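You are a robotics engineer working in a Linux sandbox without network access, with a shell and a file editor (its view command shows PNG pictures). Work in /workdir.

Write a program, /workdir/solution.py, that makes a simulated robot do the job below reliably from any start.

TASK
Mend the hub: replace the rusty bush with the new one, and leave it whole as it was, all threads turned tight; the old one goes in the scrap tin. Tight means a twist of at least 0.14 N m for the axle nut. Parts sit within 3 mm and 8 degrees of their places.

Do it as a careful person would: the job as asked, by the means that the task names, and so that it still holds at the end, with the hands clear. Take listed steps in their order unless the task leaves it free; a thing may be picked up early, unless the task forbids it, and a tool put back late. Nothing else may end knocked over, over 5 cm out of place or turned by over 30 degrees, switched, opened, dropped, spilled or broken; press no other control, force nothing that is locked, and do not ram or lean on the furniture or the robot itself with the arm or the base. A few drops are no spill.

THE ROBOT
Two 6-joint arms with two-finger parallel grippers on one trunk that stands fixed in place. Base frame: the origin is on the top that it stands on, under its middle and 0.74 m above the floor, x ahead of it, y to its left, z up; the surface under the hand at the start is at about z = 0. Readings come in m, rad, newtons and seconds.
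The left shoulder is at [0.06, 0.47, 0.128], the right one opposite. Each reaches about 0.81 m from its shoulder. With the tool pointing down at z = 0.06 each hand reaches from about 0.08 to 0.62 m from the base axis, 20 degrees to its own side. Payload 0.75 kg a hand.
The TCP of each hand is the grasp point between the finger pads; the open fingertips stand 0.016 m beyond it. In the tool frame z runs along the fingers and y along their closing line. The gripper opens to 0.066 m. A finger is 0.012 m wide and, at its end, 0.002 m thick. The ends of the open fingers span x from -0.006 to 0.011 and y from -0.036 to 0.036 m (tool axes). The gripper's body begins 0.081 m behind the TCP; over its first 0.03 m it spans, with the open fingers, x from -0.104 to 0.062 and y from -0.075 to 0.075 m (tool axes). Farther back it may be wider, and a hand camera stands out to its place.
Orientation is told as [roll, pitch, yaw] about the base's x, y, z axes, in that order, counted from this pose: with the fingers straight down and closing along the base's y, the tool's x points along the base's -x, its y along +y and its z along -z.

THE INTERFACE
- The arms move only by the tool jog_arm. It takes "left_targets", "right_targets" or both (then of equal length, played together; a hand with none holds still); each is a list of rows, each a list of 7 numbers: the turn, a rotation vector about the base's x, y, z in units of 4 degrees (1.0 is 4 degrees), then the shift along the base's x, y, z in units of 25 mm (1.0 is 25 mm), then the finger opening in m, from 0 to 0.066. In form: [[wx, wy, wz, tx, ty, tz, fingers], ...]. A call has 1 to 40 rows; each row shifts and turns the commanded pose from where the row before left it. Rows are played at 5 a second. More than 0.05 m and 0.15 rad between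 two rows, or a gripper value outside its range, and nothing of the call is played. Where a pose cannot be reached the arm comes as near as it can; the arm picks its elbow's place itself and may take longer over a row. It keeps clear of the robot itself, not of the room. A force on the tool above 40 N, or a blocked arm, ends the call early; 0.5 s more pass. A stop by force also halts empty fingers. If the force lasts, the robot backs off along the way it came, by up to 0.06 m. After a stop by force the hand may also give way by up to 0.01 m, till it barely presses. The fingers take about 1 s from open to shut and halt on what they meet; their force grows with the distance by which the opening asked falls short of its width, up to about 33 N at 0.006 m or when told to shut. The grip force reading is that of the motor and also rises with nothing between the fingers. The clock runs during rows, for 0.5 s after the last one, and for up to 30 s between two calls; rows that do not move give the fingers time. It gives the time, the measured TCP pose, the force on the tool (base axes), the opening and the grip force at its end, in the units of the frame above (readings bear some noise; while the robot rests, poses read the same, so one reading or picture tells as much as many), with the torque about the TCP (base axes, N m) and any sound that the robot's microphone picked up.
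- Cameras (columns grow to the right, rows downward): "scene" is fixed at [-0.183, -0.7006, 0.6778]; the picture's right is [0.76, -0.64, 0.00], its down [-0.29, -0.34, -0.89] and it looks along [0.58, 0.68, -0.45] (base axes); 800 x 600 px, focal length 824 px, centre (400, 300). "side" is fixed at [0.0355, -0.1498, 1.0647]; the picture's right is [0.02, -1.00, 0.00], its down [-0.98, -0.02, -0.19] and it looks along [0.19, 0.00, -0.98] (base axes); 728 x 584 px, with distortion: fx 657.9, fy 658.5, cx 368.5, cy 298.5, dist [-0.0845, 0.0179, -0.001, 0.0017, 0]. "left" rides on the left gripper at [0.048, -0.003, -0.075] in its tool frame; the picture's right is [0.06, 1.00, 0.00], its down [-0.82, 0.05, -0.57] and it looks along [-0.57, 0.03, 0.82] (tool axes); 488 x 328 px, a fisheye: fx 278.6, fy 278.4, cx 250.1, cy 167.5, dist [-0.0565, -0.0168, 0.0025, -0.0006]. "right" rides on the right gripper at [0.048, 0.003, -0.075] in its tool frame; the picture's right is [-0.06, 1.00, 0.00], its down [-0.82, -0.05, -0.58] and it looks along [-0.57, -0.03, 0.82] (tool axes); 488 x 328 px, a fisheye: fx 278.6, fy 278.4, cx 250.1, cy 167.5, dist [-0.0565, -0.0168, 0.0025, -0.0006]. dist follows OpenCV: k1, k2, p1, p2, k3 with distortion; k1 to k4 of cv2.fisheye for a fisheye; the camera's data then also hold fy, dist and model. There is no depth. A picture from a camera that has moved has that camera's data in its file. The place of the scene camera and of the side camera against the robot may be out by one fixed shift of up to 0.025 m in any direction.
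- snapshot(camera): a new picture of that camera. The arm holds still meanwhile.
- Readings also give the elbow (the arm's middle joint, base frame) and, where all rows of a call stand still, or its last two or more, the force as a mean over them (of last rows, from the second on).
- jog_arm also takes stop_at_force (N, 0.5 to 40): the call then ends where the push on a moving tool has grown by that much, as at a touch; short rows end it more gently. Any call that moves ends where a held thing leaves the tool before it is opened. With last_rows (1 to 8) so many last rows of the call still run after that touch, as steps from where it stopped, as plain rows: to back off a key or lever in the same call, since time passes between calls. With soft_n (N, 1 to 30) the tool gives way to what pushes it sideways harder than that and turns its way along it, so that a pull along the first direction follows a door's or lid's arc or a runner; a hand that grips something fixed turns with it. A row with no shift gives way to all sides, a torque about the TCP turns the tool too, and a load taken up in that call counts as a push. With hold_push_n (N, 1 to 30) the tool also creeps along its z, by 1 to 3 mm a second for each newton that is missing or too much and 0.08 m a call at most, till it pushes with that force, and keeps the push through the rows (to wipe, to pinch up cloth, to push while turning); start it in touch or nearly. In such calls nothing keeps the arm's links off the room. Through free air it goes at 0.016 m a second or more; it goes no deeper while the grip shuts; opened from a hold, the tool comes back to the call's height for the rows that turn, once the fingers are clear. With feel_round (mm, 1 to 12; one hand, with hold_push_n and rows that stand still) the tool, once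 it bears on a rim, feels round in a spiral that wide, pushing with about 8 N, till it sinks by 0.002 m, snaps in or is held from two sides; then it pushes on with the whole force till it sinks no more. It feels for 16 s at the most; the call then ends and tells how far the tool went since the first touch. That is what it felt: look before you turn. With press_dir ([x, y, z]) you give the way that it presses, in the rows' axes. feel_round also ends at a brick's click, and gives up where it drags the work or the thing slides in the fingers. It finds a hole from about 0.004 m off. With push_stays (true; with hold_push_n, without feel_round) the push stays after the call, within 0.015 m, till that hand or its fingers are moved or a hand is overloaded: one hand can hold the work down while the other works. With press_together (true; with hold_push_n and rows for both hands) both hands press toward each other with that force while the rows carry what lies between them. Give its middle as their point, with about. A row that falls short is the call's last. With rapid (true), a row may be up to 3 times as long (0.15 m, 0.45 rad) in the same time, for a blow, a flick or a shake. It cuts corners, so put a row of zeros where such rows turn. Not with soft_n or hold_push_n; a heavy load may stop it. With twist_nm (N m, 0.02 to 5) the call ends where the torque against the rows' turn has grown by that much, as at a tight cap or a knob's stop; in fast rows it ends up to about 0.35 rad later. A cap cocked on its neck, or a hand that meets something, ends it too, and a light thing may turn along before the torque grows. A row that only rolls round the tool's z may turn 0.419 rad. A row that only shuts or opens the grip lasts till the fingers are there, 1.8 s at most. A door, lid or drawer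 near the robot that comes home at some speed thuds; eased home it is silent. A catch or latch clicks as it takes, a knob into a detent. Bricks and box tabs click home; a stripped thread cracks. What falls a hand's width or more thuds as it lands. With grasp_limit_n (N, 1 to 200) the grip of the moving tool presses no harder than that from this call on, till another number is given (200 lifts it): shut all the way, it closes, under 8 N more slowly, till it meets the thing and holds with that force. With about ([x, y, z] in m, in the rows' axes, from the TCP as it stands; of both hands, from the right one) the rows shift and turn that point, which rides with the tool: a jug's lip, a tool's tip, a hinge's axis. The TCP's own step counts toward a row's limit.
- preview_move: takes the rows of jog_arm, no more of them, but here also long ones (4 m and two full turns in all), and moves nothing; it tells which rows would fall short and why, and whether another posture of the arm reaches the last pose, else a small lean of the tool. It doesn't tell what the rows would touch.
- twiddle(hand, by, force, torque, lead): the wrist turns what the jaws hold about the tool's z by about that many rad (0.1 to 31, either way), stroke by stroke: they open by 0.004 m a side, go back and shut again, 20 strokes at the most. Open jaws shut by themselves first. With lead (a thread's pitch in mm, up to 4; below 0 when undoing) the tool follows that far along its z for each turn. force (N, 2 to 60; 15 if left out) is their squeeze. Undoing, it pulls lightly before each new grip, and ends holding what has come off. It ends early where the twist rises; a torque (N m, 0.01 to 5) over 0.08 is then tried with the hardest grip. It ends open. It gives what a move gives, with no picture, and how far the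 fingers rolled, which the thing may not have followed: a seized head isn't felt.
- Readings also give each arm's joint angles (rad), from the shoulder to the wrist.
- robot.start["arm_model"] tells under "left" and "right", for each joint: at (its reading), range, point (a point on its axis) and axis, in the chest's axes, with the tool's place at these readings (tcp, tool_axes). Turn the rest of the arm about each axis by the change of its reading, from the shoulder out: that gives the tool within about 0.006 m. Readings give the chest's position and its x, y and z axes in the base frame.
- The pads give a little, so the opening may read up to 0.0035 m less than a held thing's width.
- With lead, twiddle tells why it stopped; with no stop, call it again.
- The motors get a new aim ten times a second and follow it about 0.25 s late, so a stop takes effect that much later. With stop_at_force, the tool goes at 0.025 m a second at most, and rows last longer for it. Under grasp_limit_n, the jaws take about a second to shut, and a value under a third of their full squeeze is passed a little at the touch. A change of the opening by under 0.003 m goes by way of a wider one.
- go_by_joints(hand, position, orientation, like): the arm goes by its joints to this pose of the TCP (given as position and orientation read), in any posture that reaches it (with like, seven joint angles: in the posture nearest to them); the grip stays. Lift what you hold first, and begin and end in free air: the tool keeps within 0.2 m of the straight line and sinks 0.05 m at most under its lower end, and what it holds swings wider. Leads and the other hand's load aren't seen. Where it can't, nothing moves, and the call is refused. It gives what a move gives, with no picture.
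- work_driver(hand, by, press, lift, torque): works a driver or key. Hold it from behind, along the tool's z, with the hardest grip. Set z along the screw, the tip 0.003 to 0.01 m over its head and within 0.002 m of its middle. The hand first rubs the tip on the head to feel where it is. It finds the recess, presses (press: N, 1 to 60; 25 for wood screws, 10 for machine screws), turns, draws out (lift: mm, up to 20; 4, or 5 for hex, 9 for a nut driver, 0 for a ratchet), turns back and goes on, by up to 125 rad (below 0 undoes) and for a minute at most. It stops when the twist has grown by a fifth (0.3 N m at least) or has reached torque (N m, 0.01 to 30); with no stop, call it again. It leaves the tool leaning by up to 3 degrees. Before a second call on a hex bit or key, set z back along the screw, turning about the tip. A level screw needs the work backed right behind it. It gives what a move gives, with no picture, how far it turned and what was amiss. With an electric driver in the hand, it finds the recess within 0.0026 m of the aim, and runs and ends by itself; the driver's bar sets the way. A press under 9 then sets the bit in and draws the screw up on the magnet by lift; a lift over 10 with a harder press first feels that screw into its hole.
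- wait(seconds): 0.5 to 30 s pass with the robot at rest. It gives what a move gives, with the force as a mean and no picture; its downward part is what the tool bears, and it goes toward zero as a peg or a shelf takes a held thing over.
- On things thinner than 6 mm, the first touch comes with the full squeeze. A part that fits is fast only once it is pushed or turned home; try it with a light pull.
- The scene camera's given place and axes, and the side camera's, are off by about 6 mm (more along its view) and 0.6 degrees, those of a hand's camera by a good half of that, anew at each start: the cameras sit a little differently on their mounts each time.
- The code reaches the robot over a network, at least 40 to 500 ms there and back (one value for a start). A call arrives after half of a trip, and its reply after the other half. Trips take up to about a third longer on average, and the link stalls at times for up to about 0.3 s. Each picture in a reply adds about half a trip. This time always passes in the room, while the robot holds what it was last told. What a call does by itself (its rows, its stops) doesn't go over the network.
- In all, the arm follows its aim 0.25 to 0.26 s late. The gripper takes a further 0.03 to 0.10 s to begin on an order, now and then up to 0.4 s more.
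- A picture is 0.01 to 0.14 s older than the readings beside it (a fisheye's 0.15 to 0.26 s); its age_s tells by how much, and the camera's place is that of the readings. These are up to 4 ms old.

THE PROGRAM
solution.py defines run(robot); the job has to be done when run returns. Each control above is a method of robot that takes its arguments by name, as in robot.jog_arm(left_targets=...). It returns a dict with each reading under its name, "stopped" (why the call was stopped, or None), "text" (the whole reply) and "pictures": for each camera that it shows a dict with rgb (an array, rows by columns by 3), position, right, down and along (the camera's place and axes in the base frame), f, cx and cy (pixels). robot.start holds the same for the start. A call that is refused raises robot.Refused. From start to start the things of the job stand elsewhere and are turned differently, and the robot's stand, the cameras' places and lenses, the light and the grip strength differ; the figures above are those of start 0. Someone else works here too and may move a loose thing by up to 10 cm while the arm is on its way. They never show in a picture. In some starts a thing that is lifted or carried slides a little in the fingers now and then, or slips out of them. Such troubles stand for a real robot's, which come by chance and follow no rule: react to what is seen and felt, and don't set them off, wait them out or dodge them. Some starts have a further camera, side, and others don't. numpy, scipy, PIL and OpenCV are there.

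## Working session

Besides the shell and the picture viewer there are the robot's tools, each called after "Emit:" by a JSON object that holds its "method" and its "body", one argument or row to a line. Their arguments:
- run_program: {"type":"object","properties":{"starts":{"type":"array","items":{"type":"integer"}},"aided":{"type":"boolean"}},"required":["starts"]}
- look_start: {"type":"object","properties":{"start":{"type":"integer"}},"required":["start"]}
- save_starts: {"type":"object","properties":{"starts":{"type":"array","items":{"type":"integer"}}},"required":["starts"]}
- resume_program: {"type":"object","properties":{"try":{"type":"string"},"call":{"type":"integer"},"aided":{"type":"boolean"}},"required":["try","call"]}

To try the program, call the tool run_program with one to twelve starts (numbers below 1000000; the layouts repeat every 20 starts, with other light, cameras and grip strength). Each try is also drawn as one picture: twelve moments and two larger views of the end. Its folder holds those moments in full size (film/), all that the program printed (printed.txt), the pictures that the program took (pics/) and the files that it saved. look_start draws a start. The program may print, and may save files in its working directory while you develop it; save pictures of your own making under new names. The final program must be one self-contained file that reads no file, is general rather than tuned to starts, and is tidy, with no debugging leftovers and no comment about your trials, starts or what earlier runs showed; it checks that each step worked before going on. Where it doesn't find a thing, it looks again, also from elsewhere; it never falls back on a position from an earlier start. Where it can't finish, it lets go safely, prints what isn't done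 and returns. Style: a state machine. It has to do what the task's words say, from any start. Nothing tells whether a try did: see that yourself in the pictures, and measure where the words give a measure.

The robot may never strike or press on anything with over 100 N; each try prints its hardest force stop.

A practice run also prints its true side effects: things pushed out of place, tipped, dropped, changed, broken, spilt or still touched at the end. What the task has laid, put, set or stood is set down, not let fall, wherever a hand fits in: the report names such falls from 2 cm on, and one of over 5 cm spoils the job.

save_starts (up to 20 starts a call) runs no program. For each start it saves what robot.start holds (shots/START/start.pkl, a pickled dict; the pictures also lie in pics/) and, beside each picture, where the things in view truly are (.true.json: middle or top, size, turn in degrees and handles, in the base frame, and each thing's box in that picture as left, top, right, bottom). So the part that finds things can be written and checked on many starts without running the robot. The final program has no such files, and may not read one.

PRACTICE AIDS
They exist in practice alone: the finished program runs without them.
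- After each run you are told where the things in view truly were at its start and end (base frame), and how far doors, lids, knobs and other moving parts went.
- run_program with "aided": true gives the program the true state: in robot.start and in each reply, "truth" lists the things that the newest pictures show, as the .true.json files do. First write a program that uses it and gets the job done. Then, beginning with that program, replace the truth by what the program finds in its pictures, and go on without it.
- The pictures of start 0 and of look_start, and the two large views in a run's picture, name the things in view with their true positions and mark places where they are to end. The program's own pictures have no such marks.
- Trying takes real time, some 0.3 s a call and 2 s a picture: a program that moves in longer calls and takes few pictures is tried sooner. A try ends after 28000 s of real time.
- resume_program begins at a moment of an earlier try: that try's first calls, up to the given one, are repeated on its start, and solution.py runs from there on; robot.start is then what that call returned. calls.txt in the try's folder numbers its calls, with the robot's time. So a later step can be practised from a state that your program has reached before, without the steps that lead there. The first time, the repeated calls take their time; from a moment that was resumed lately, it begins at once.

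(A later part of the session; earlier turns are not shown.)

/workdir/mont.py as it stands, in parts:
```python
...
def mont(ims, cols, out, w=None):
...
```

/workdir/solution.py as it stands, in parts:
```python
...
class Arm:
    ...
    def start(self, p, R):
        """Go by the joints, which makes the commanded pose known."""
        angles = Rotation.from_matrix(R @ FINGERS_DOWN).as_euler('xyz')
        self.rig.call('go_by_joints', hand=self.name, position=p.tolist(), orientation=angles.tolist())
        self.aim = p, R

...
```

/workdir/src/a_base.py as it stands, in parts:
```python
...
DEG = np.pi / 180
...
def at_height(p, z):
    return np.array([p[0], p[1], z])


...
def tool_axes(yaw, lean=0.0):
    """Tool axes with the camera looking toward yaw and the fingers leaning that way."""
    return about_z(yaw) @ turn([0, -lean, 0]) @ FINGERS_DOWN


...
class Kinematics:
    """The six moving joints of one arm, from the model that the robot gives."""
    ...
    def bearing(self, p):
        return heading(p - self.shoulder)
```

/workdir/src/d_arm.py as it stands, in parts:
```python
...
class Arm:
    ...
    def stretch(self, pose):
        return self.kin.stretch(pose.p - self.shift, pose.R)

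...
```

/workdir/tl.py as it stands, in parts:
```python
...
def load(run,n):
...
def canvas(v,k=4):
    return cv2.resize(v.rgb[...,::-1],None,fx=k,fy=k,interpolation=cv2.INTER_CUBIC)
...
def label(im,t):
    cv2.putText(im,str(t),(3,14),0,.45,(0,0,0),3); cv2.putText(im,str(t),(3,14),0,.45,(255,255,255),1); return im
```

```bash
cd /workdir; cat src/d_arm.py src/dev.py tl.py; cat e_survey.py
```

```text
def hand_points(opening):
    """Points on the fingers, the gripper's body and its camera, in tool axes."""
    points = [(x, side * (opening / 2 + y), TIP - h) for h in np.linspace(0, 0.09, 16) for side in (-1, 1)
              for x in np.linspace(-0.002 - 0.29 * h, 0.009 + 0.21 * h, 6) for y in (0.065 * h, 0.002 + 0.39 * h)]
    points += [(x, y, z) for x in np.linspace(-0.104, 0.062, 14) for y in np.linspace(-0.075, 0.075, 13)
               for z in (-0.076, -0.111)]
    points += [(x, y, z) for x, z in ((0.05, -0.068), (0.066, -0.06), (0.08, -0.08)) for y in np.linspace(-0.021, 0.021, 5)]
    return np.array(points)


class Arm:
    """One arm. Poses given to it and told by it are true ones: its readings, corrected by what its camera sees.

    Each joint sags under the arm's weight and sticks within a band round its command. The arm keeps track of the
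    commanded pose (aim) and leads each joint by its sag, by its friction and by a bias that it learns as it moves.
    """

    FRICTION = np.array([0.002, 0.0115, 0.006, 0.003, 0.003, 0.003])

    def __init__(self, rig, name):
        self.rig, self.name = rig, name
        self.kin = Kinematics(rig.state, name)
        self.side = np.sign(self.kin.shoulder[1])
        self.home = Fit([0.28, 0.4 * self.side, 0.25], tool_axes(0))
        self.offsets, self.shift, self.bias = np.zeros(6), np.zeros(3), np.zeros(6)
        self.opening = OPEN
        self.aim = self.read()
        view = View(rig.state['pictures'][name])
        self.mount = self.aim.inverse() @ Fit(view.p, view.R)
        self.part = self.hold = None
        self.update()

    def value(self, key):
        return self.rig.state[self.name + '_' + key]

    def read(self):
        return Fit(self.value('position'), Rotation.from_euler('xyz', self.value('orientation')).as_matrix() @ FINGERS_DOWN)

    def update(self):
        """Joints and true pose from the newest readings."""
        q, read = np.array(self.value('joint angles'))[self.kin.used], self.read()
        error, J = self.kin.error(q, read.p, read.R)
        weighted = J.T * [30, 30, 30, 1, 1, 1]
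        self.q = q + np.linalg.solve(weighted @ J + np.eye(6), weighted @ error)
        self.tool = self.pose(self.q)
        self.gap = self.value('finger_gap')

    def pose(self, q):
        p, R, _ = self.kin.forward(q + self.offsets)
        return Fit(p + self.shift, R)

    def joints(self, pose, near=None):
        """The joint readings for a true pose; None if it is out of reach."""
        q = self.kin.inverse(pose.p - self.shift, pose.R, None if near is None else near + self.offsets)
        if q is not None and np.all((q - self.offsets > self.kin.low) & (q - self.offsets < self.kin.high)):
            return q - self.offsets
        return None

    def stretch(self, pose):
        return self.kin.stretch(pose.p - self.shift, pose.R)

    def within_reach(self, pose, stretch=0.975):
        """The pose, leaning outward about its fingertips as far as it takes to reach it."""
        axis = np.cross(toward(self.kin.bearing(pose.p)), UP)
        tip = pose.place(UP * TIP)
        for lean in np.arange(0, 45, 0.5) * DEG:
            R = turn(axis * lean) @ pose.R
            leaning = Fit(tip - R[:, 2] * TIP, R)
            if self.stretch(leaning) <= stretch:
                break
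        return leaning

    def points(self):
        """Points on the hand and on what it holds, in tool axes."""
        if self.part:
            return np.vstack([hand_points(self.part.width), self.hold.place(self.part.hull())])
        return hand_points(self.opening)

    def look(self):
        """A new picture, with the camera where it truly is as far as known, and the fingers masked."""
        view = View(self.rig.call('snapshot', camera=self.name)['pictures'][self.name])
        camera = self.tool @ self.mount
        view.p, view.R = camera.p, camera.R
        view.clear &= ~finger_mask(view, self.tool.p, self.tool.R, self.gap)
        return view

    def correct(self, seen, true):
        """Take over the correction under which a thing seen at one pose lies at its true pose."""
        tool = true @ seen.inverse() @ self.tool
        for _ in range(3):
            error, J = self.kin.error(self.q + self.offsets, tool.p, tool.R)
            spread = J[3:].T * np.array([1, 1, 0.3, 1, 1, 1])[:, None]
            self.offsets = self.offsets + spread @ np.linalg.solve(J[3:] @ spread, error[3:])
        self.shift = tool.p - self.kin.forward(self.q + self.offsets)[0]
        self.update()

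    def play(self, poses, **options):
        """Command these poses (as read, not corrected) one row after the other; tells whether all were played."""
        for first in range(0, len(poses), 40):
            rows = []
            for pose in poses[first:first + 40]:
                step = np.r_[turn_vector(pose.R @ self.aim.R.T) / (4 * DEG), (pose.p - self.aim.p) / 0.025]
                rows.append([float(v) for v in step] + [self.opening])
                self.aim = pose
            reply = self.rig.call('jog_arm', **{self.name + '_targets': rows}, **options)
            short = bool(reply['stopped']) or 'out of reach' in reply['text']
            if short:
                self.aim = self.read()
            if self.part and self.gap < self.part.width - 0.005:
                raise Setback(f'the {self.part.name} slipped out')
            if short:
                return False
        return True

    def go_home(self):
        """Go by the joints, which makes the commanded pose known."""
        angles = Rotation.from_matrix(self.home.R @ FINGERS_DOWN).as_euler('xyz')
        self.rig.call('go_by_joints', hand=self.name, position=self.home.p.tolist(), orientation=angles.tolist())
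        self.aim = self.home

    def sag(self, q):
        p, R, _ = self.kin.forward(q)
        return np.array([0, 0.0025 - 0.043 * apart(p - 0.12 * R[:, 2], self.kin.shoulder), -0.008, 0, 0, 0]) + self.bias

    def follow(self, path, free=True):
        """Run through these joint readings, each joint led by its friction, and leave each in the middle of its band."""
        steps = np.diff(np.vstack([self.q, path]), axis=0)
        leads = np.sign(steps) * (np.abs(steps).sum(0) > 0.001) * self.FRICTION
        commands = [(self.q, leads[0]), *zip(path, leads)] + [(path[-1], leads[-1])] * 2 + [(path[-1], 0)]
        if not self.play([Fit(*self.kin.forward(q + self.sag(q) + lead)[:2]) for q, lead in commands]):
            raise Setback(f'the {self.name} arm was stopped')
        if free:
            self.bias = np.clip(self.bias + 0.3 * (path[-1] - self.q) * (leads[-1] != 0), -0.03, 0.03)

    def line(self, q, pose, speed):
        """Joint readings along the straight line from q to a pose, about speed apart."""
        goal = self.joints(pose)
        if goal is None:
            raise Setback(f'the {self.name} arm cannot reach {np.round(pose.p, 3)}')
        first, swing = self.pose(q).p, np.abs(goal - q)
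        count = int(max(np.linalg.norm(pose.p - first) / speed, swing.sum() / 0.2, swing.max() / 0.1)) + 1
        path = []
        for share in np.arange(1, count + 1) / count:
            between = q + (goal - q) * share
            straight = self.joints(Fit(first + (pose.p - first) * share, self.pose(between).R), between)
            path.append(between if straight is None else straight)
        return path

    def move(self, *poses, speed=0.025, free=True):
        path = [self.q]
        for pose in poses:
            path += self.line(path[-1], pose, speed)
        self.follow(np.array(path[1:]), free)

    def nudge(self, pose):
        """A small correction that leaves the stiff shoulder alone and lets the tool tip a little instead."""
        error, J = self.kin.error(self.q + self.offsets, pose.p - self.shift, pose.R)
        weight = np.array([1, 1, 1, 0.03, 0.03, 0.05])
        J[:, 1] = 0
        self.follow((self.q + np.linalg.lstsq(J * weight[:, None], error * weight, rcond=1e-6)[0])[None])

    def near(self, pose, within):
        return (apart(self.tool.p, pose.p) < within and abs(self.tool.p[2] - pose.p[2]) < 1.5 * within
                and np.linalg.norm(turn_vector(pose.R @ self.tool.R.T)) < 1.5 * DEG)

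    def settle(self, pose, within=0.8 * MM, tries=5):
        for _ in range(tries):
            if self.near(pose, within):
                return
            if self.near(pose, 2.5 * MM):
                self.nudge(pose)
            else:
                self.move(pose, speed=0.015)

    def roll(self, angle, step=0.4, **options):
        """Turn the last joint alone, anticlockwise from above; tells whether it went all the way."""
        count = int(abs(angle) / step) + 1
        return self.play([Fit(self.aim.p, self.aim.R @ about_z(-angle * k / count)) for k in range(1, count + 1)], **options)

    def fingers(self, opening):
        self.opening = float(np.clip(opening, 0, OPEN))
        self.play([self.aim] * 2)


class Rig:
    """The robot with its newest readings."""

    def __init__(self, robot):
        self.robot = robot
        self.state = dict(robot.start)
        self.left, self.right = Arm(self, 'left'), Arm(self, 'right')

    def call(self, control, **arguments):
        try:
            reply = getattr(self.robot, control)(**arguments)
        except self.robot.Refused as refusal:
            raise Setback(f'{control} was refused: {refusal}') from refusal
        self.state.update(reply)
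        self.left.update()
        self.right.update()
        return reply


import pickle
np.set_printoptions(precision=4, suppress=True, linewidth=200)
_look = Arm.look
_n = [0]
def _dev_look(self):
    v = _look(self)
    d = {k: x for k, x in v.__dict__.items() if k in ('focal', 'middle', 'dist', 'p', 'R')}
    d['clear'] = np.packbits(v.clear)
    pickle.dump(dict(view=d, arm=self.name, tool=(self.p, self.R), q=self.q, state={k: x for k, x in self.rig.state.items() if k not in ('pictures', 'text', 'arm_model')}, shift=self.shift, offsets=self.offsets, mount=self.mount), open(f'snap{_n[0]:03d}.pkl', 'wb'))
    cv2.imwrite(f'snap{_n[0]:03d}.png', v.rgb[..., ::-1]); v.number = _n[0]; _n[0] += 1
    return v
Arm.look = _dev_look
_call = Rig.call
_c = [0]
def angles(R): return np.round(np.degrees(Rotation.from_matrix(R @ FINGERS_DOWN).as_euler('xyz')), 1)
def _dev_call(self, control, **a):
    r = _call(self, control, **a); _c[0] += 1
    h = a.get('hand') or a.get('camera') or ('left' if 'left_targets' in a else 'right')
    if h not in ('left', 'right'): h = 'left'
    s = self.state; arm = getattr(self, h)
    extra = {k: v for k, v in r.items() if not k.startswith(('left', 'right', 'chest', 'stops so')) and k not in ('stopped', 'text', 'time', 'pictures', 'truth', 'taken')}
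    with open('trace.txt', 'a') as f:
        if control == 'snapshot': print(_c[0], f'snap{_n[0]}', h[0], file=f)
        else: print(_c[0], f"{s['time']:.0f}", h[0], np.round(arm.p * 1000, 1), angles(arm.R), 'F', np.round(s[h + '_contact_force']).astype(int), 'Tz', s[h + '_torque'][2], 'gap', round(s[h + '_finger_gap'] * 1000, 1),
              {k: v for k, v in a.items() if 'targets' not in k and k not in ('hand', 'camera', 'position', 'orientation')} or '', r.get('stopped') or '', extra or '', 'OUT OF REACH ' + r['text'][-300:] if 'out of reach' in r['text'] else '', file=f)
    return r
Rig.call = _dev_call
_follow = Arm.follow
def _dev_follow(self, path, free=True):
    d = dict(call=_c[0] + 1, arm=self.name, before=self.q, path=np.array(path), bias=self.bias.copy(), free=free, part=getattr(self.part, 'name', None), goal=self.pose(path[-1])[0])
    r = _follow(self, path, free)
    d.update(after=self.q, p=self.p, F=self.value('contact_force'), T=self.value('torque'), done=r)
    with open('moves.pkl', 'ab') as f: pickle.dump(d, f)
    return r
Arm.follow = _dev_follow
def note(*a):
    with open('trace.txt', 'a') as f: print('   #', *a, file=f)
def say(*a):
    print(f'[{_c[0]}]', *a); note(*a)
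def truth(rig, name):
    return [t for t in rig.state.get('truth', []) if t['name'] == name]
def true_fit(rig, name, z):
    t = truth(rig, name)[0]
    return Fit([t['centre'][0], t['centre'][1], z], about_z(t['yaw'] * DEG))
def tell(rig, *names):
    for n in names:
        for t in truth(rig, n): note(n, t['centre'], 'yaw', t['yaw'], 'tilt', t.get('tilt'), t.get('foot_top_z'))
import pickle, numpy as np, cv2, sys, glob, os, time
np.set_printoptions(precision=4, suppress=True, linewidth=200)
src=''.join(open('/workdir/src/'+f).read() for f in sorted(os.listdir('/workdir/src')) if f.endswith('.py') and f!='dev.py')
exec(compile(src,'solution','exec'),globals())
from mont import mont
def rundir(run):
    return sorted(glob.glob(f'/workdir/runs/{run}' if 'start' in run else f'/workdir/runs/{run}*'))[0] if not run.startswith('/') else run
def load(run,n):
    f=f'{rundir(run)}/snap{n:03d}'
    d=pickle.load(open(f+'.pkl','rb'))
    v=View.__new__(View); v.__dict__.update(d['view'])
    if not hasattr(v,'rgb'):
        v.rgb=cv2.imread(f+'.png')[...,::-1].copy(); v.clear=np.unpackbits(v.clear).reshape(v.rgb.shape[:2])>0
    v.image=v.rgb.astype(np.float32); v.meta=d
    v.truth={t['name']:t for t in d['state'].get('truth',[])}
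    return v
def moves(run):
    out=[]
    with open(rundir(run)+'/moves.pkl','rb') as f:
        while True:
            try: out.append(pickle.load(f))
            except EOFError: return out
def canvas(v,k=4):
    return cv2.resize(v.rgb[...,::-1],None,fx=k,fy=k,interpolation=cv2.INTER_CUBIC)
def dots(im,v,P,col=(0,255,0),k=4,r=1):
    for u in v.project(np.asarray(P)):
        cv2.circle(im,(int(round(((u[0]+.5)*k-.5)*16)),int(round(((u[1]+.5)*k-.5)*16))),int(r*16),col,-1,cv2.LINE_AA,4)
def draw(im,v,shape,f,col=(0,255,0),k=4,r=1):
    use=shape.visible((v.p-f.p)@f.R)
    dots(im,v,shape.P[use]@f.R.T+f.p,col,k,r)
def crop(im,v,p,half,k=4):
    u=((v.project(np.asarray(p))+.5)*k).astype(int); h=half*k
    pad=cv2.copyMakeBorder(im,h,h,h,h,cv2.BORDER_CONSTANT); u=np.clip(u,0,[im.shape[1],im.shape[0]])
    return pad[u[1]:u[1]+2*h,u[0]:u[0]+2*h].copy()
def label(im,t):
    cv2.putText(im,str(t),(3,14),0,.45,(0,0,0),3); cv2.putText(im,str(t),(3,14),0,.45,(255,255,255),1); return im


def look_at(arm, point, distance=0.25):
    for lean in sorted(np.arange(-30, 50, 5) * DEG, key=abs):
        R = tool_axes(arm.kin.bearing(point), lean)
        p = point - R @ (arm.mount[0] + distance * np.array([-np.sin(22 * DEG), 0, np.cos(22 * DEG)]))
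        if arm.stretch(p, R) < 0.96 and apart(p, arm.kin.shoulder) > 0.2 and arm.joints(p, R) is not None: break
    if min(p[2], arm.p[2]) < 0.2 and apart(p, arm.p) > 0.05:
        if arm.p[2] < 0.2: 
            up = at_height(arm.p, 0.21) - 0.05 * toward(arm.kin.bearing(arm.p)) * (arm.stretch(at_height(arm.p, 0.21), arm.R) > 0.97)
            arm.move(up, arm.R)
        if p[2] < 0.2: arm.move(at_height(p, 0.21) - 0.05 * toward(arm.kin.bearing(p)) * (arm.stretch(at_height(p, 0.21), R) > 0.97), R)
    arm.move(p, R)
    return arm.look()


def run(robot):
    rig = Rig(robot); L, Rr = rig.left, rig.right
    hub = true_fit(rig, 'gold sprocket', PLATE); bush = np.array(truth(rig, 'bush')[0]['centre'])
    home = lambda a: (np.array([0.26, 0.3 * np.sign(a.kin.shoulder[1]), 0.27]), tool_axes(-0.7 * np.sign(a.kin.shoulder[1])))
    for a in (L, Rr):
        a.start(*home(a))
        a.mount, share = fit_mount(View(rig.robot.start['pictures'][a.name]), a.told_mount, OPEN)
        v = a.look(); m2, s2 = fit_mount(v, a.told_mount, a.gap)
        say(a.name, round(share, 2), round(s2, 2), np.round((m2[0] - a.mount[0]) * 1000, 1), np.round(turn_vector(m2[1] @ a.mount[1].T) / DEG, 2))
    for a in (Rr, L):
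        look_at(a, np.array([0.34, 0, PLATE]), 0.25)
        for d in (0.19, 0.16):
            v = look_at(a, hub.p, d); f = find_sprocket(v, hub, AXLE_TOP - PLATE, 0.025)
            say('fit', np.round((f.p - hub.p) * 1000, 1), np.round(turn_vector(f.R @ hub.R.T) / DEG, 1), round(f.share, 2))
            if f.share > 0.6: a.correct(f, hub)
        if a.stretch(at_height(hub.p, 0.16), tool_axes(0)) < 1.02:
            for lean in np.arange(0, 20) * DEG:
                R = tool_axes(a.kin.bearing(hub.p), lean)
                if a.stretch(at_height(hub.p, 0.18), R) < 0.988: break
            for z in (0.18, 0.165, 0.158, 0.16, 0.175):
                a.settle(at_height(hub.p, z), R); note('settled', np.round((a.p - at_height(hub.p, z)) * 1000, 1))
                if z in (0.18, 0.158):
                    f = find_sprocket(a.look(), hub, AXLE_TOP - PLATE, 0.006)
                    note('fit', np.round((f.p - hub.p) * 1000, 1), np.round(turn_vector(f.R @ hub.R.T) / DEG, 1), round(f.share, 2))
                    if f.share > 0.6: a.correct(f, hub)
        if a is Rr:
            look_at(a, np.array([0.3, -0.26, 0.006]), 0.3)
        else:
            for pt in ((0.24, 0.16), (0.36, 0.24), (0.22, 0.02)): look_at(a, np.array([*pt, 0.006]), 0.28)
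            look_at(a, bush, 0.2); look_at(a, bush, 0.14)
            a.move(at_height(a.p, 0.15), a.R) if a.stretch(at_height(a.p, 0.15), a.R) < 0.98 else None
        a.move(*home(a))
```

```bash
cd /workdir; ls runs; ls shots; python3 -c "
import pickle
for s in (13,):
    T=pickle.load(open(f'shots/{s}/T.pkl','rb'))
    for k,v in (T.items() if isinstance(T,dict) else enumerate(T)): print(k,v)
"; cat mont.py; ls old old/src1
```

```text
002_start1
003_start13
004_start13
005_start13
005_start14
006_start14
007_start14
008_start13
009_start13
010_start13
011_start13
012_start13
013_start13
014_start13
015_start10
015_start16
015_start19
015_start5
015_start7
015_start8
016_start19
017_start19
0
1
10
11
12
13
14
15
16
17
18
19
2
3
4
5
6
7
8
9
rear wheel hub {'name': 'rear wheel hub', 'centre': [0.321, 0.059, 0.083], 'size': [0.15, 0.14, 0.142], 'yaw': -94.0, 'tilt': 0, 'foot_top_z': [0.012, 0.154], 'box': [27, -7, 147, 119]}
bush {'name': 'bush', 'centre': [0.256, 0.188, 0.024], 'size': [0.026, 0.026, 0.024], 'yaw': 72.0, 'tilt': 0, 'foot_top_z': [0.012, 0.036], 'box': [151, -3, 179, 20]}
gold sprocket {'name': 'gold sprocket', 'centre': [0.321, 0.059, 0.105], 'size': [0.138, 0.138, 0.041], 'yaw': -94.0, 'tilt': 0, 'foot_top_z': [0.084, 0.125], 'box': [11, 1, 116, 133]}
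axle spacer {'name': 'axle spacer', 'centre': [0.321, 0.059, 0.132], 'size': [0.022, 0.022, 0.014], 'yaw': -94.0, 'tilt': 0, 'foot_top_z': [0.125, 0.139], 'box': [34, 69, 55, 94]}
axle nut {'name': 'axle nut', 'centre': [0.321, 0.059, 0.144], 'size': [0.022, 0.019, 0.011], 'yaw': -94.0, 'tilt': 0, 'foot_top_z': [0.139, 0.15], 'box': [28, 72, 48, 97]}
tin {'name': 'tin', 'top': [0.349, 0.226, 0.016], 'size': [0.104, 0.079], 'yaw': 104.0}
scrap tin {'name': 'scrap tin', 'centre': [0.349, 0.226, 0.027], 'size': [0.11, 0.085, 0.03], 'yaw': 104.0, 'tilt': 0, 'foot_top_z': [0.012, 0.042], 'box': [139, 37, 235, 114]}
grey job board {'name': 'grey job board', 'centre': [0.345, 0.027, 0.01], 'size': [0.58, 0.27, 0.02], 'yaw': -89.0, 'tilt': 0, 'foot_top_z': [0.0, 0.02], 'box': [-35, -51, 269, 161]}
orange t-shirt {'name': 'orange t-shirt', 'centre': [0.458, 0.447, 0.044], 'corners': [[0.374, 0.548, 0.002], [0.395, 0.372, 0.061], [0.548, 0.376, 0.003], [0.523, 0.595, 0.007]], 'top_z': 0.144, 'own_corners': [[0.552, 0.455, 0.003], [0.448, 0.429, 0.002], [0.539, 0.576, 0.012], [0.527, 0.388, 0.001]], 'lies_open': 0.12, 'neck': [0.348, 0.479, 0.005], 'box': [270, 82, 393, 228]}
rear hub leaflet {'name': 'rear hub leaflet', 'centre': [0.609, 0.025, 0.133], 'size': [0.42, 0.193, 0.265], 'yaw': -90.0, 'tilt': 0, 'foot_top_z': [0.0, 0.265], 'box': [16, 151, 209, 356]}
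import sys, cv2, numpy as np
def mont(ims, cols, out, w=None):
    ims=[cv2.imread(i) if isinstance(i,str) else i for i in ims]
    if w: ims=[cv2.resize(i,(w,int(i.shape[0]*w/i.shape[1])),interpolation=cv2.INTER_AREA if w<i.shape[1] else cv2.INTER_CUBIC) for i in ims]
    H=max(i.shape[0] for i in ims); W=max(i.shape[1] for i in ims)
    rows=(len(ims)+cols-1)//cols
    M=np.zeros((rows*H,cols*W,3),np.uint8)
    for k,i in enumerate(ims):
        r,c=divmod(k,cols); M[r*H:r*H+i.shape[0],c*W:c*W+i.shape[1]]=i
    cv2.imwrite(out,M)
if __name__=='__main__':
    mont(sys.argv[4:],int(sys.argv[2]),sys.argv[1],int(sys.argv[3]) or None)
old:
src1

old/src1:
a_base.py
b_cam.py
c_models.py
d_arm.py
dev.py
```

View /workdir/start0/pics/000_scene.png

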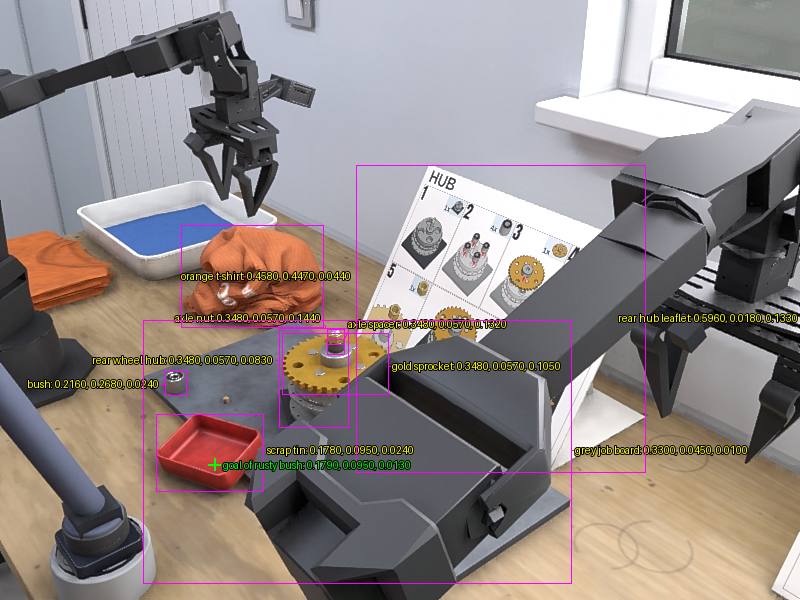

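View /workdir/start0/pics/000_side.png

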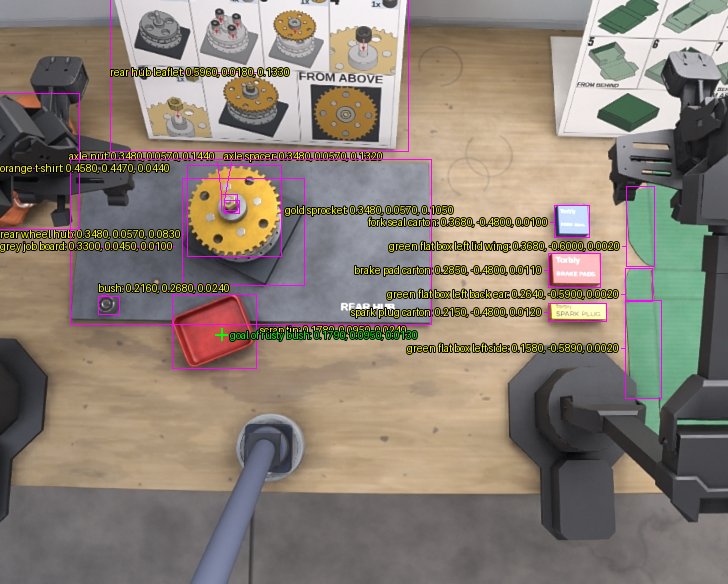

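```bash
cd /workdir; python3 -c "
import pickle, numpy as np
for s in range(20):
    T=pickle.load(open(f'shots/{s}/T.pkl','rb'))
    g=lambda n:(T[n]['centre'],T[n]['yaw'],T[n].get('tilt')) if n in T else None
    st=pickle.load(open(f'shots/{s}/start.pkl','rb'))
    print(s,'hub',g('rear wheel hub')[0][:2],g('rear wheel hub')[1],'bush',g('bush'),'tin',g('scrap tin'),'board',g('grey job board')[0][:2],g('grey job board')[1],'leaf',g('rear hub leaflet')[0][:2] if g('rear hub leaflet') else None, np.round(st['left_position'],2), np.round(st['right_position'],2), list(st['pictures']))
"; python3 -c "
import pickle
names={}
for s in range(20):
    T=pickle.load(open(f'/workdir/shots/{s}/T.pkl','rb'))
    for n,t in T.items():
        names.setdefault(n,[]).append((s,t.get('centre',t.get('top'))))
for n,l in names.items(): print(n,len(l),l[:3])
"
```

```text
0 hub [0.348, 0.057] -115.0 bush ([0.216, 0.268, 0.024], 24.0, 0) tin ([0.178, 0.095, 0.024], 112.0, 9) board [0.33, 0.045] -90.0 leaf [0.596, 0.018] [0.3  0.19 0.31] [ 0.3  -0.47  0.33] ['scene', 'right', 'left', 'side']
1 hub [0.335, 0.011] -115.0 bush ([0.306, 0.147, 0.024], -128.0, 0) tin ([0.268, 0.287, 0.027], 1.0, 0) board [0.337, 0.047] -93.0 leaf [0.612, 0.017] [0.3  0.19 0.34] [ 0.28 -0.07  0.31] ['scene', 'right', 'left', 'side']
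2 hub [0.316, -0.032] -115.0 bush ([0.221, 0.218, 0.024], 121.0, 0) tin ([0.322, 0.268, 0.027], 47.0, 0) board [0.33, 0.045] -90.0 leaf [0.592, 0.017] [0.26 0.13 0.31] [ 0.27 -0.1   0.31] ['scene', 'right', 'left', 'side']
3 hub [0.325, -0.045] -46.0 bush ([0.236, 0.108, 0.024], -148.0, 0) tin ([0.365, 0.191, 0.027], -135.0, 0) board [0.33, 0.045] -90.0 leaf [0.598, 0.04] [0.26 0.13 0.31] [ 0.26 -0.12  0.31] ['scene', 'right', 'left', 'side']
4 hub [0.354, 0.014] -99.0 bush ([0.172, 0.112, 0.012], -66.0, 0) tin ([0.32, 0.168, 0.027], -7.0, 0) board [0.33, 0.045] -90.0 leaf None [0.31 0.17 0.31] [ 0.3  -0.47  0.32] ['scene', 'right', 'left', 'side']
5 hub [0.341, -0.02] -75.0 bush ([0.211, -0.053, 0.024], -110.0, 0) tin ([0.368, 0.2, 0.027], -88.0, 0) board [0.343, 0.014] -88.0 leaf [0.607, 0.046] [0.27 0.11 0.31] [ 0.28 -0.07  0.31] ['scene', 'right', 'left', 'side']
6 hub [0.3, 0.013] -82.0 bush ([0.285, 0.267, 0.024], -51.0, 0) tin ([0.175, 0.196, 0.023], -7.0, 8) board [0.338, 0.031] -89.0 leaf [0.592, 0.03] [0.28 0.21 0.31] [ 0.28 -0.06  0.31] ['scene', 'right', 'left', 'side']
7 hub [0.356, 0.051] -110.0 bush ([0.171, 0.182, 0.013], 91.0, 90) tin ([0.358, 0.241, 0.027], -109.0, 0) board [0.34, 0.1] -90.0 leaf None [0.3  0.18 0.31] [ 0.3  -0.47  0.32] ['scene', 'right', 'left', 'side']
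8 hub [0.355, -0.09] -122.0 bush ([0.174, 0.105, 0.012], -157.0, 0) tin ([0.381, 0.196, 0.027], -91.0, 0) board [0.347, 0.012] -91.0 leaf [0.61, 0.053] [0.28 0.07 0.31] [ 0.26 -0.13  0.33] ['scene', 'right', 'left', 'side']
9 hub [0.316, -0.028] -112.0 bush ([0.215, 0.121, 0.024], -57.0, 0) tin ([0.372, 0.189, 0.027], -93.0, 0) board [0.332, 0.006] -93.0 leaf [0.611, 0.03] [0.3  0.18 0.31] [ 0.27 -0.1   0.31] ['scene', 'right', 'left', 'side']
10 hub [0.371, 0.008] -86.0 bush ([0.161, 0.229, 0.012], 23.0, 0) tin ([0.187, 0.069, 0.023], -90.0, 12) board [0.34, 0.081] -90.0 leaf [0.6, 0.095] [0.26 0.12 0.31] [ 0.27 -0.11  0.31] ['scene', 'right', 'left', 'side']
11 hub [0.337, 0.005] -94.0 bush ([0.214, 0.14, 0.024], -87.0, 0) tin ([0.287, 0.269, 0.027], 1.0, 0) board [0.328, 0.026] -91.0 leaf [0.6, 0.051] [0.3  0.19 0.31] [ 0.3  -0.47  0.33] ['scene', 'right', 'left', 'side']
12 hub [0.36, 0.05] -96.0 bush ([0.243, -0.029, 0.024], 34.0, 0) tin ([0.372, 0.198, 0.027], -92.0, 0) board [0.334, 0.014] -92.0 leaf [0.6, 0.045] [0.3  0.19 0.31] [ 0.3  -0.47  0.33] ['scene', 'right', 'left', 'side']
13 hub [0.321, 0.059] -94.0 bush ([0.256, 0.188, 0.024], 72.0, 0) tin ([0.349, 0.226, 0.027], 104.0, 0) board [0.345, 0.027] -89.0 leaf [0.609, 0.025] [0.3  0.29 0.31] [ 0.28 -0.06  0.31] ['scene', 'right', 'left', 'side']
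14 hub [0.316, -0.073] -99.0 bush ([0.254, 0.079, 0.024], -39.0, 0) tin ([0.37, 0.212, 0.027], -91.0, 0) board [0.337, 0.028] -91.0 leaf [0.594, 0.014] [0.28 0.08 0.31] [ 0.26 -0.13  0.31] ['scene', 'right', 'left', 'side']
15 hub [0.336, 0.05] -112.0 bush ([0.23, 0.174, 0.024], -9.0, 0) tin ([0.351, 0.231, 0.027], 175.0, 0) board [0.334, 0.079] -91.0 leaf None [0.28 0.22 0.31] [ 0.3  -0.47  0.33] ['scene', 'right', 'left', 'side']
16 hub [0.356, -0.073] -69.0 bush ([0.163, 0.257, 0.013], -80.0, 90) tin ([0.315, 0.235, 0.027], 62.0, 0) board [0.33, 0.045] -90.0 leaf [0.599, 0.037] [0.27 0.09 0.31] [ 0.26 -0.13  0.31] ['scene', 'right', 'left', 'side']
17 hub [0.311, -0.017] -82.0 bush ([0.359, 0.249, 0.024], -12.0, 0) tin ([0.164, 0.254, 0.022], -99.0, 8) board [0.333, 0.077] -91.0 leaf None [0.26 0.12 0.31] [ 0.3  -0.47  0.33] ['scene', 'right', 'left', 'side']
18 hub [0.322, -0.076] -116.0 bush ([0.209, 0.244, 0.024], 88.0, 0) tin ([0.396, 0.113, 0.027], 3.0, 0) board [0.33, 0.045] -90.0 leaf [0.603, 0.072] [0.28 0.07 0.31] [ 0.26 -0.12  0.31] ['scene', 'right', 'left', 'side']
19 hub [0.377, 0.004] -87.0 bush ([0.211, 0.062, 0.024], 149.0, 0) tin ([0.362, 0.212, 0.027], -169.0, 0) board [0.331, 0.054] -91.0 leaf [0.612, 0.029] [0.26 0.12 0.31] [ 0.28 -0.08  0.31] ['scene', 'right', 'left', 'side']
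rear wheel hub 20 [(0, [0.348, 0.057, 0.083]), (1, [0.335, 0.011, 0.083]), (2, [0.316, -0.032, 0.083])]
bush 20 [(0, [0.216, 0.268, 0.024]), (1, [0.306, 0.147, 0.024]), (2, [0.221, 0.218, 0.024])]
gold sprocket 20 [(0, [0.348, 0.057, 0.105]), (1, [0.335, 0.011, 0.105]), (2, [0.316, -0.032, 0.105])]
axle spacer 20 [(0, [0.348, 0.057, 0.132]), (1, [0.335, 0.011, 0.132]), (2, [0.316, -0.032, 0.132])]
axle nut 20 [(0, [0.348, 0.057, 0.144]), (1, [0.335, 0.011, 0.144]), (2, [0.316, -0.032, 0.144])]
tin 20 [(0, [0.179, 0.095, 0.013]), (1, [0.268, 0.287, 0.016]), (2, [0.322, 0.268, 0.016])]
brake pad carton 8 [(0, [0.285, -0.48, 0.011]), (4, [0.285, -0.48, 0.011]), (7, [0.285, -0.43, 0.011])]
fork seal carton 7 [(0, [0.368, -0.48, 0.01]), (4, [0.368, -0.48, 0.01]), (7, [0.368, -0.43, 0.01])]
spark plug carton 8 [(0, [0.215, -0.48, 0.012]), (4, [0.215, -0.48, 0.012]), (7, [0.215, -0.43, 0.012])]
scrap tin 20 [(0, [0.178, 0.095, 0.024]), (1, [0.268, 0.287, 0.027]), (2, [0.322, 0.268, 0.027])]
grey job board 20 [(0, [0.33, 0.045, 0.01]), (1, [0.337, 0.047, 0.01]), (2, [0.33, 0.045, 0.01])]
green flat box left back ear 7 [(0, [0.264, -0.59, 0.002]), (4, [0.264, -0.59, 0.002]), (7, [0.264, -0.54, 0.002])]
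green flat box left lid wing 7 [(0, [0.368, -0.6, 0.002]), (4, [0.368, -0.6, 0.002]), (7, [0.368, -0.55, 0.002])]
green flat box left side 7 [(0, [0.158, -0.589, 0.002]), (4, [0.158, -0.589, 0.002]), (7, [0.158, -0.539, 0.002])]
orange t-shirt 7 [(0, [0.458, 0.447, 0.044]), (1, [0.458, 0.447, 0.044]), (6, [0.458, 0.447, 0.044])]
rear hub leaflet 16 [(0, [0.596, 0.018, 0.133]), (1, [0.612, 0.017, 0.133]), (2, [0.592, 0.017, 0.133])]
green flat box back wall 4 [(4, [0.264, -0.71, 0.002]), (7, [0.264, -0.66, 0.002]), (15, [0.264, -0.66, 0.002])]
green flat box lid 4 [(4, [0.365, -0.71, 0.002]), (7, [0.365, -0.66, 0.002]), (15, [0.365, -0.66, 0.002])]
rusty bush 1 [(6, [0.27, 0.035, 0.09])]
```

```bash
cd /workdir; cat runs/014_start13/printed.txt | head -80; ls runs/014_start13; cat e.py | head -60; grep -n "def \|class " old/src1/d_arm.py
```

```text
[5] part [-1.6595  1.3737 -0.0981] 0.14
[8] part [-1.878   1.6871  0.0545] 0.1
[10] part [ 0.7002 -1.3783  0.0765] 0.18
[13] part [-3.0256  2.2188  0.0919] 0.18
[14] shut [235.7 305.4  31.5] [ -0.1  -0.2 -45. ] F [-0.6, -1.3, -1.8] Tz -0.02 gap 0.0 19.2 
[16] [ 0.9382 -0.1161  5.5374]
[16] in hand [ 0.9382 -0.1161  5.5374] 0.0
[18] fit [-0.4404 -0.8009  0.6691] [ 0.1167  0.0286 -0.3328] 0.92 130
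[20] fit [-0.2495  0.0514  0.2152] [-0.0924 -0.0041  0.0339] 0.93 129
[25] fit [-0.0005  0.0727 -0.4135] [-0.0537  0.0081  0.038 ] 0.91 122
[30]    0.152 [-0.0711 -0.7238 -1.2719] [2.3, -2.3, -0.2] None
[31]    0.147 [-0.3711 -0.0238  2.3281] [2.4, -5.2, 3.3] None
[32]    0.142 [-0.3711  0.0762  7.3281] [4.1, -6.7, 11.0] None
[33]    0.13699999999999998 [-0.4711  0.2762 12.4281] [2.3, -4.2, 16.9] None
[34]    0.13199999999999998 [-1.2711 -0.7238 17.5281] [3.4, -6.0, 3.5] stopped in row 8 (left hand): the force on the tool passed its limit at 43 N (the readings are from after the stop); the commanded pose is now the measured one
[35]    0.12699999999999997 [-1.2711 -0.8238 22.6281] [3.0, -5.9, 2.4] stopped in row 11 (left hand): the force on the tool passed its limit at 41 N (the readings are from after the stop); the commanded pose is now the measured one
[36]    0.124 [-1.2711 -0.8238 25.6281] [4.4, -4.8, 3.4] stopped in row 10 (left hand): the force on the tool passed its limit at 43 N (the readings are from after the stop); the commanded pose is now the measured one
[37]    0.122 [-1.2711 -0.9238 27.7281] [3.0, -6.0, 3.4] stopped in row 11 (left hand): the force on the tool passed its limit at 43 N (the readings are from after the stop); the commanded pose is now the measured one
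[38] axle spacer [0.23, 0.276, 0.019] yaw -79.0 tilt 0 [0.012, 0.026]
[45] part [ 3.3389  0.7877 -2.4424] 0.9736842105263158
[48] part [ 0.4997 -0.2881 -0.9516] 0.9736842105263158
[51] part [ 0.2595 -0.1571  0.4459] 0.9736842105263158
[54] part [-0.2213 -0.0948  0.4311] 1.0
[55] shut [260.5 266.9  35.2] [ -0.   -1.2 -44.8] F [-2.7, 1.8, 3.4] Tz -0.07 gap 18.4 23.9 
[57] [ 2.0627 -0.2986 12.1417]
[57] in hand [ 2.1179 -0.0177 12.305 ] 1.0
[59] fit [-3.1728 -0.6621  2.4219] [-0.0473  0.4197 -0.0987] 0.85 144
[61] fit [ 0.6904 -2.1365  0.2995] [0.0744 0.0495 0.0755] 0.83 145
[66] fit [-0.1232  0.4287 -0.2131] [-0.038  -0.1482 -0.0376] 0.89 138
[71]    0.152 [-0.6278 -0.8256 -1.0883] [5.7, -9.4, 4.0] None
[72]    0.147 [0.8722 1.4744 2.6117] [5.3, -7.9, 7.5] None
[73]    0.1455 [0.6722 1.3744 3.5117] [-2.1, 6.7, 2.5] None
[74]    0.1435 [-0.4278  0.8744 -2.1883] [0.2, 2.9, 0.4] None
[75] axle nut [0.321, 0.059, 0.152] yaw 103.0 tilt 0 [0.146, 0.157]
[77] turned [319.3  61.7 163.7] [  0.6  -0.3 137.7] F [-5.6, 10.0, -8.6] Tz 0.01 gap 18.4 24.0 
[77] -5.6850000000000005
[78] axle nut [0.321, 0.059, 0.151] yaw 137.0 tilt 0 [0.145, 0.156]
[83] turned [320.8  60.4 159.1] [  0.8  -0.3 137.3] F [-5.5, 9.3, -5.0] Tz 0.06 gap 18.2 23.7 
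[83] -5.24
[84] axle nut [0.321, 0.059, 0.15] yaw -163.0 tilt 0 [0.144, 0.155]
[89] turned [318.3  62.5 160.5] [  0.8  -0.8 137.6] F [-3.1, 5.3, -0.5] Tz -0.01 gap 18.3 24.3 
[89] -5.2219999999999995
[90] axle nut [0.321, 0.059, 0.149] yaw -103.0 tilt 0 [0.143, 0.154]
[95] turned [315.4  66.1 155.6] [  0.4  -1.7 137.5] F [-7.1, 11.8, -8.8] Tz 0.01 gap 18.3 23.8 
[95] -5.229
[96] axle nut [0.319, 0.061, 0.148] yaw -43.0 tilt 0 [0.142, 0.153]
[101] turned [316.9  66.1 158.9] [  0.9  -0.4 137.6] F [-1.5, 3.0, -2.2] Tz 0.04 gap 18.3 24.1 
[101] -5.229
[102] axle nut [0.32, 0.062, 0.147] yaw 17.0 tilt 0 [0.141, 0.152]
[107] turned [315.   68.6 158.1] [  1.   -1.  137.4] F [-4.5, 8.6, -6.1] Tz 0.05 gap 18.3 24.1 
[107] -5.2330000000000005
[108] axle nut [0.319, 0.063, 0.146] yaw 77.0 tilt 0 [0.14, 0.151]
[113] turned [313.8  71.3 157.3] [  0.9  -1.  137.8] F [-7.4, 8.6, -3.4] Tz 0.07 gap 18.1 23.6 
[113] -5.226
[114] axle nut [0.318, 0.066, 0.145] yaw 137.0 tilt 0 [0.139, 0.15]
[119] turned [316.9  67.9 158.1] [-1.3  0.  41.4] F [-3.0, 3.9, 1.2] Tz -0.15 gap 18.5 24.0 stopped in row 3 (left hand): the torque grew by the amount asked; the commanded pose is now the measured one
[119] -0.6150000000000002
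[120] axle nut [0.318, 0.066, 0.144] yaw 102.0 tilt 0 [0.139, 0.15]
[120] time: 947.3
left_position: [0.3139, 0.0592, 0.1575]
left_orientation: [-0.059, 0.0, 0.689]
left_contact_force: [-3.0, 3.9, 1.2]
left_torque: [-0.09, 0.01, -0.15]
left_finger_gap: 0.0185
left_grip_force: 24.0
left_joint angles: [1.021, 0.401, 0.0, 1.25, -0.007, 1.431, 1.71]
left_elbow: [0.15, 0.3238, 0.3804]
right_position: [0.3036, -0.3068, 0.2524]
right_orientation: [-0.051, -0.339, 1.138]
right_contact_force: [0.2, 0.0, -0.2]
right_torque: [-0.01, -0.01, 0.0]
right_finger_gap: 0.0661
right_grip_force: 0.1
right_joint angles: [0.478, -0.417, 0.0, 1.941, 0.169, 1.319, -0.67]
right_elbow: [0.0, -0.5016, 0.4262]
left joints allow a turn about the tool's z of: [4.712, -1.222]
chest position: [0.0002, 0.0001, 0.1278]
chest axes: [[1.0, 0.0, 0.0], [0.0, 1.0, 0.0], [0.0, 0.0, 1.0]]
stops so far: 4, the hardest at 43 N
stopped in row 3 (left hand): the torque grew by the amount asked; the commanded pose is now the measured one
calls.txt
film
film.png
pics
printed.txt
snap000.pkl
snap000.png
snap001.pkl
snap001.png
snap002.pkl
snap002.png
snap003.pkl
snap003.png
snap004.pkl
snap004.png
snap005.pkl
snap005.png
snap006.pkl
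snap006.png
snap007.pkl
snap007.png
snap008.pkl
snap008.png
snap009.pkl
snap009.png
snap010.pkl
snap010.png
snap011.pkl
snap011.png
snap012.pkl
snap012.png
snap013.pkl
snap013.png
snap014.pkl
snap014.png
snap015.pkl
snap015.png
snap016.pkl
snap016.png
snap017.pkl
snap017.png
snap018.pkl
snap018.png
snap019.pkl
snap019.png
snap020.pkl
snap020.png
snap021.pkl
snap021.png
snap022.pkl
snap022.png
snap023.pkl
snap023.png
snap024.pkl
snap024.png
snap025.pkl
snap025.png
solution.py
trace.txt


def run(robot):
    rig = Rig(robot); L, Rr = rig.left, rig.right
    Rr.start(np.array([0.26, -0.3, 0.27]), tool_axes(0.7))
    log = []
    for p, lean in (([0.377, 0.004, 0.2], 0.15), ([0.25, 0.25, 0.08], 0)):
        p = np.array(p); R = tool_axes(L.kin.bearing(p), lean)
        if p[2] < 0.1: L.move(at_height(p, 0.22), R)
        else: L.start(p + [0, 0, 0.01], R)
        L.move(p, R)
        c0 = L.kin.inverse(*L.aim, L.q)
        def cmd(c, tag, n=1):
            L.play([L.kin.forward(c + [0, 0, 0, 0, 0, w])[:2] for w in (0.03, -0.03, 0.03, -0.03, 0)])
            J = L.kin.forward(L.q)[2]
            log.append((tag, c, L.q, np.array(L.value('joint angles'))[L.kin.used], J.T @ np.r_[L.value('contact_force'), L.value('torque')]))
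        for j, amp in ((1, 0.036), (2, 0.024), (4, 0.012), (0, 0.009), (3, 0.009)):
            for k in list(range(1, 7)) + [6, 6] + list(range(5, -7, -1)) + [-6, -6] + list(range(-5, 1)):
                c = c0.copy(); c[j] += k * amp / 6; cmd(c, j, 3)
    pickle.dump(log, open('log.pkl', 'wb'))
3:class Arm:
13:    def __init__(self, rig, name):
24:    def value(self, key):
27:    def read(self):
32:    def p(self):
36:    def R(self):
40:    def gap(self):
44:    def q(self):
47:    def look(self):
55:    def correct(self, seen, true):
61:    def run_rows(self, poses, **options):
73:    def line(self, a, b, speed):
78:    def offset(self, pose, q, change):
83:    def travel(self, p, R):
89:    def move(self, p, R=None, speed=0.03, **options):
104:    def learn(self, before, after, command, way):
115:    def roll(self, angle, **options):
121:    def settle(self, p, R, within=0.5 * MM, tries=4, **options):
128:    def fingers(self, opening, **options):
133:class Rig:
134:    def __init__(self, robot):
139:    def call(self, control, **arguments):
```

```bash
cd /workdir; cat > t.py <<'EOF'
from tl import *
# reach at the hub for all layouts
for s in range(20):
    st=pickle.load(open(f'shots/{s}/start.pkl','rb')); T=pickle.load(open(f'shots/{s}/T.pkl','rb'))
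    hub=np.array(T['rear wheel hub']['centre']); out=[]
    for n in ('left','right'):
        k=Kinematics(st,n)
        def lean(z,lim):
            for l in np.arange(0,45,.5):
                if k.stretch(at_height(hub,z),tool_axes(k.bearing(hub),l*DEG))<=lim: return l
        out.append((round(k.stretch(at_height(hub,.158),tool_axes(0)),3),lean(.165,.975),lean(.165,.985),lean(.21,.95)))
    print(s,out)
print(k.hand,k.span,k.low,k.high)
ims=[]
for n in range(24,31):
    v=load('010',n); ims.append(label(canvas(v,1),n))
for n in range(0,5):
    try: v=load('011',n); ims.append(label(canvas(v,1),f'11/{n}'))
    except Exception as e: print(e)
mont(ims,4,'v/a.png')
print(v.meta.keys())
EOF
python3 t.py
```

```text
0 [(np.float64(0.914), np.float64(0.0), np.float64(0.0), np.float64(0.5)), (np.float64(1.061), np.float64(16.5), np.float64(15.0), np.float64(26.5))]
1 [(np.float64(0.961), np.float64(0.0), np.float64(0.0), np.float64(9.5)), (np.float64(0.99), np.float64(4.0), np.float64(2.0), np.float64(14.5))]
2 [(np.float64(1.005), np.float64(6.5), np.float64(4.5), np.float64(17.0)), (np.float64(0.919), np.float64(0.0), np.float64(0.0), np.float64(1.5))]
3 [(np.float64(1.029), np.float64(11.0), np.float64(9.0), np.float64(21.0)), (np.float64(0.909), np.float64(0.0), np.float64(0.0), np.float64(0.0))]
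4 [(np.float64(0.972), np.float64(0.5), np.float64(0.0), np.float64(11.5)), (np.float64(1.009), np.float64(7.5), np.float64(5.5), np.float64(17.5))]
5 [(np.float64(1.007), np.float64(7.0), np.float64(5.0), np.float64(17.0)), (np.float64(0.954), np.float64(0.0), np.float64(0.0), np.float64(8.0))]
6 [(np.float64(0.932), np.float64(0.0), np.float64(0.0), np.float64(4.5)), (np.float64(0.968), np.float64(0.0), np.float64(0.0), np.float64(10.5))]
7 [(np.float64(0.928), np.float64(0.0), np.float64(0.0), np.float64(3.5)), (np.float64(1.059), np.float64(16.0), np.float64(14.5), np.float64(26.0))]
8 [(np.float64(1.112), np.float64(25.0), np.float64(23.5), np.float64(34.5)), (np.float64(0.879), np.float64(0.0), np.float64(0.0), np.float64(0.0))]
9 [(np.float64(0.999), np.float64(5.5), np.float64(3.5), np.float64(16.0)), (np.float64(0.924), np.float64(0.0), np.float64(0.0), np.float64(2.5))]
10 [(np.float64(0.995), np.float64(4.5), np.float64(3.0), np.float64(15.0)), (np.float64(1.015), np.float64(8.5), np.float64(6.5), np.float64(18.5))]
11 [(np.float64(0.97), np.float64(0.0), np.float64(0.0), np.float64(11.0)), (np.float64(0.984), np.float64(2.5), np.float64(1.0), np.float64(13.5))]
12 [(np.float64(0.933), np.float64(0.0), np.float64(0.0), np.float64(4.5)), (np.float64(1.061), np.float64(16.5), np.float64(14.5), np.float64(26.0))]
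13 [(np.float64(0.889), np.float64(0.0), np.float64(0.0), np.float64(0.0)), (np.float64(1.045), np.float64(13.5), np.float64(12.0), np.float64(23.5))]
14 [(np.float64(1.061), np.float64(16.5), np.float64(14.5), np.float64(26.5)), (np.float64(0.867), np.float64(0.0), np.float64(0.0), np.float64(0.0))]
15 [(np.float64(0.912), np.float64(0.0), np.float64(0.0), np.float64(0.5)), (np.float64(1.043), np.float64(13.5), np.float64(11.5), np.float64(23.5))]
16 [(np.float64(1.089), np.float64(21.5), np.float64(19.5), np.float64(31.0)), (np.float64(0.901), np.float64(0.0), np.float64(0.0), np.float64(0.0))]
17 [(np.float64(0.98), np.float64(2.0), np.float64(0.0), np.float64(13.0)), (np.float64(0.935), np.float64(0.0), np.float64(0.0), np.float64(5.0))]
18 [(np.float64(1.069), np.float64(18.0), np.float64(16.0), np.float64(27.5)), (np.float64(0.868), np.float64(0.0), np.float64(0.0), np.float64(0.0))]
19 [(np.float64(1.005), np.float64(6.5), np.float64(4.5), np.float64(17.0)), (np.float64(1.015), np.float64(8.5), np.float64(6.5), np.float64(18.5))]
0.19982685005203077 0.6059067184634934 [-2.8843 -1.6451  0.396  -2.8843  0.3    -2.8843] [2.8843 1.0517 2.9367 2.8843 2.0291 2.8843]
dict_keys(['view', 'arm', 'state', 'shift', 'twist', 'mount'])
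```

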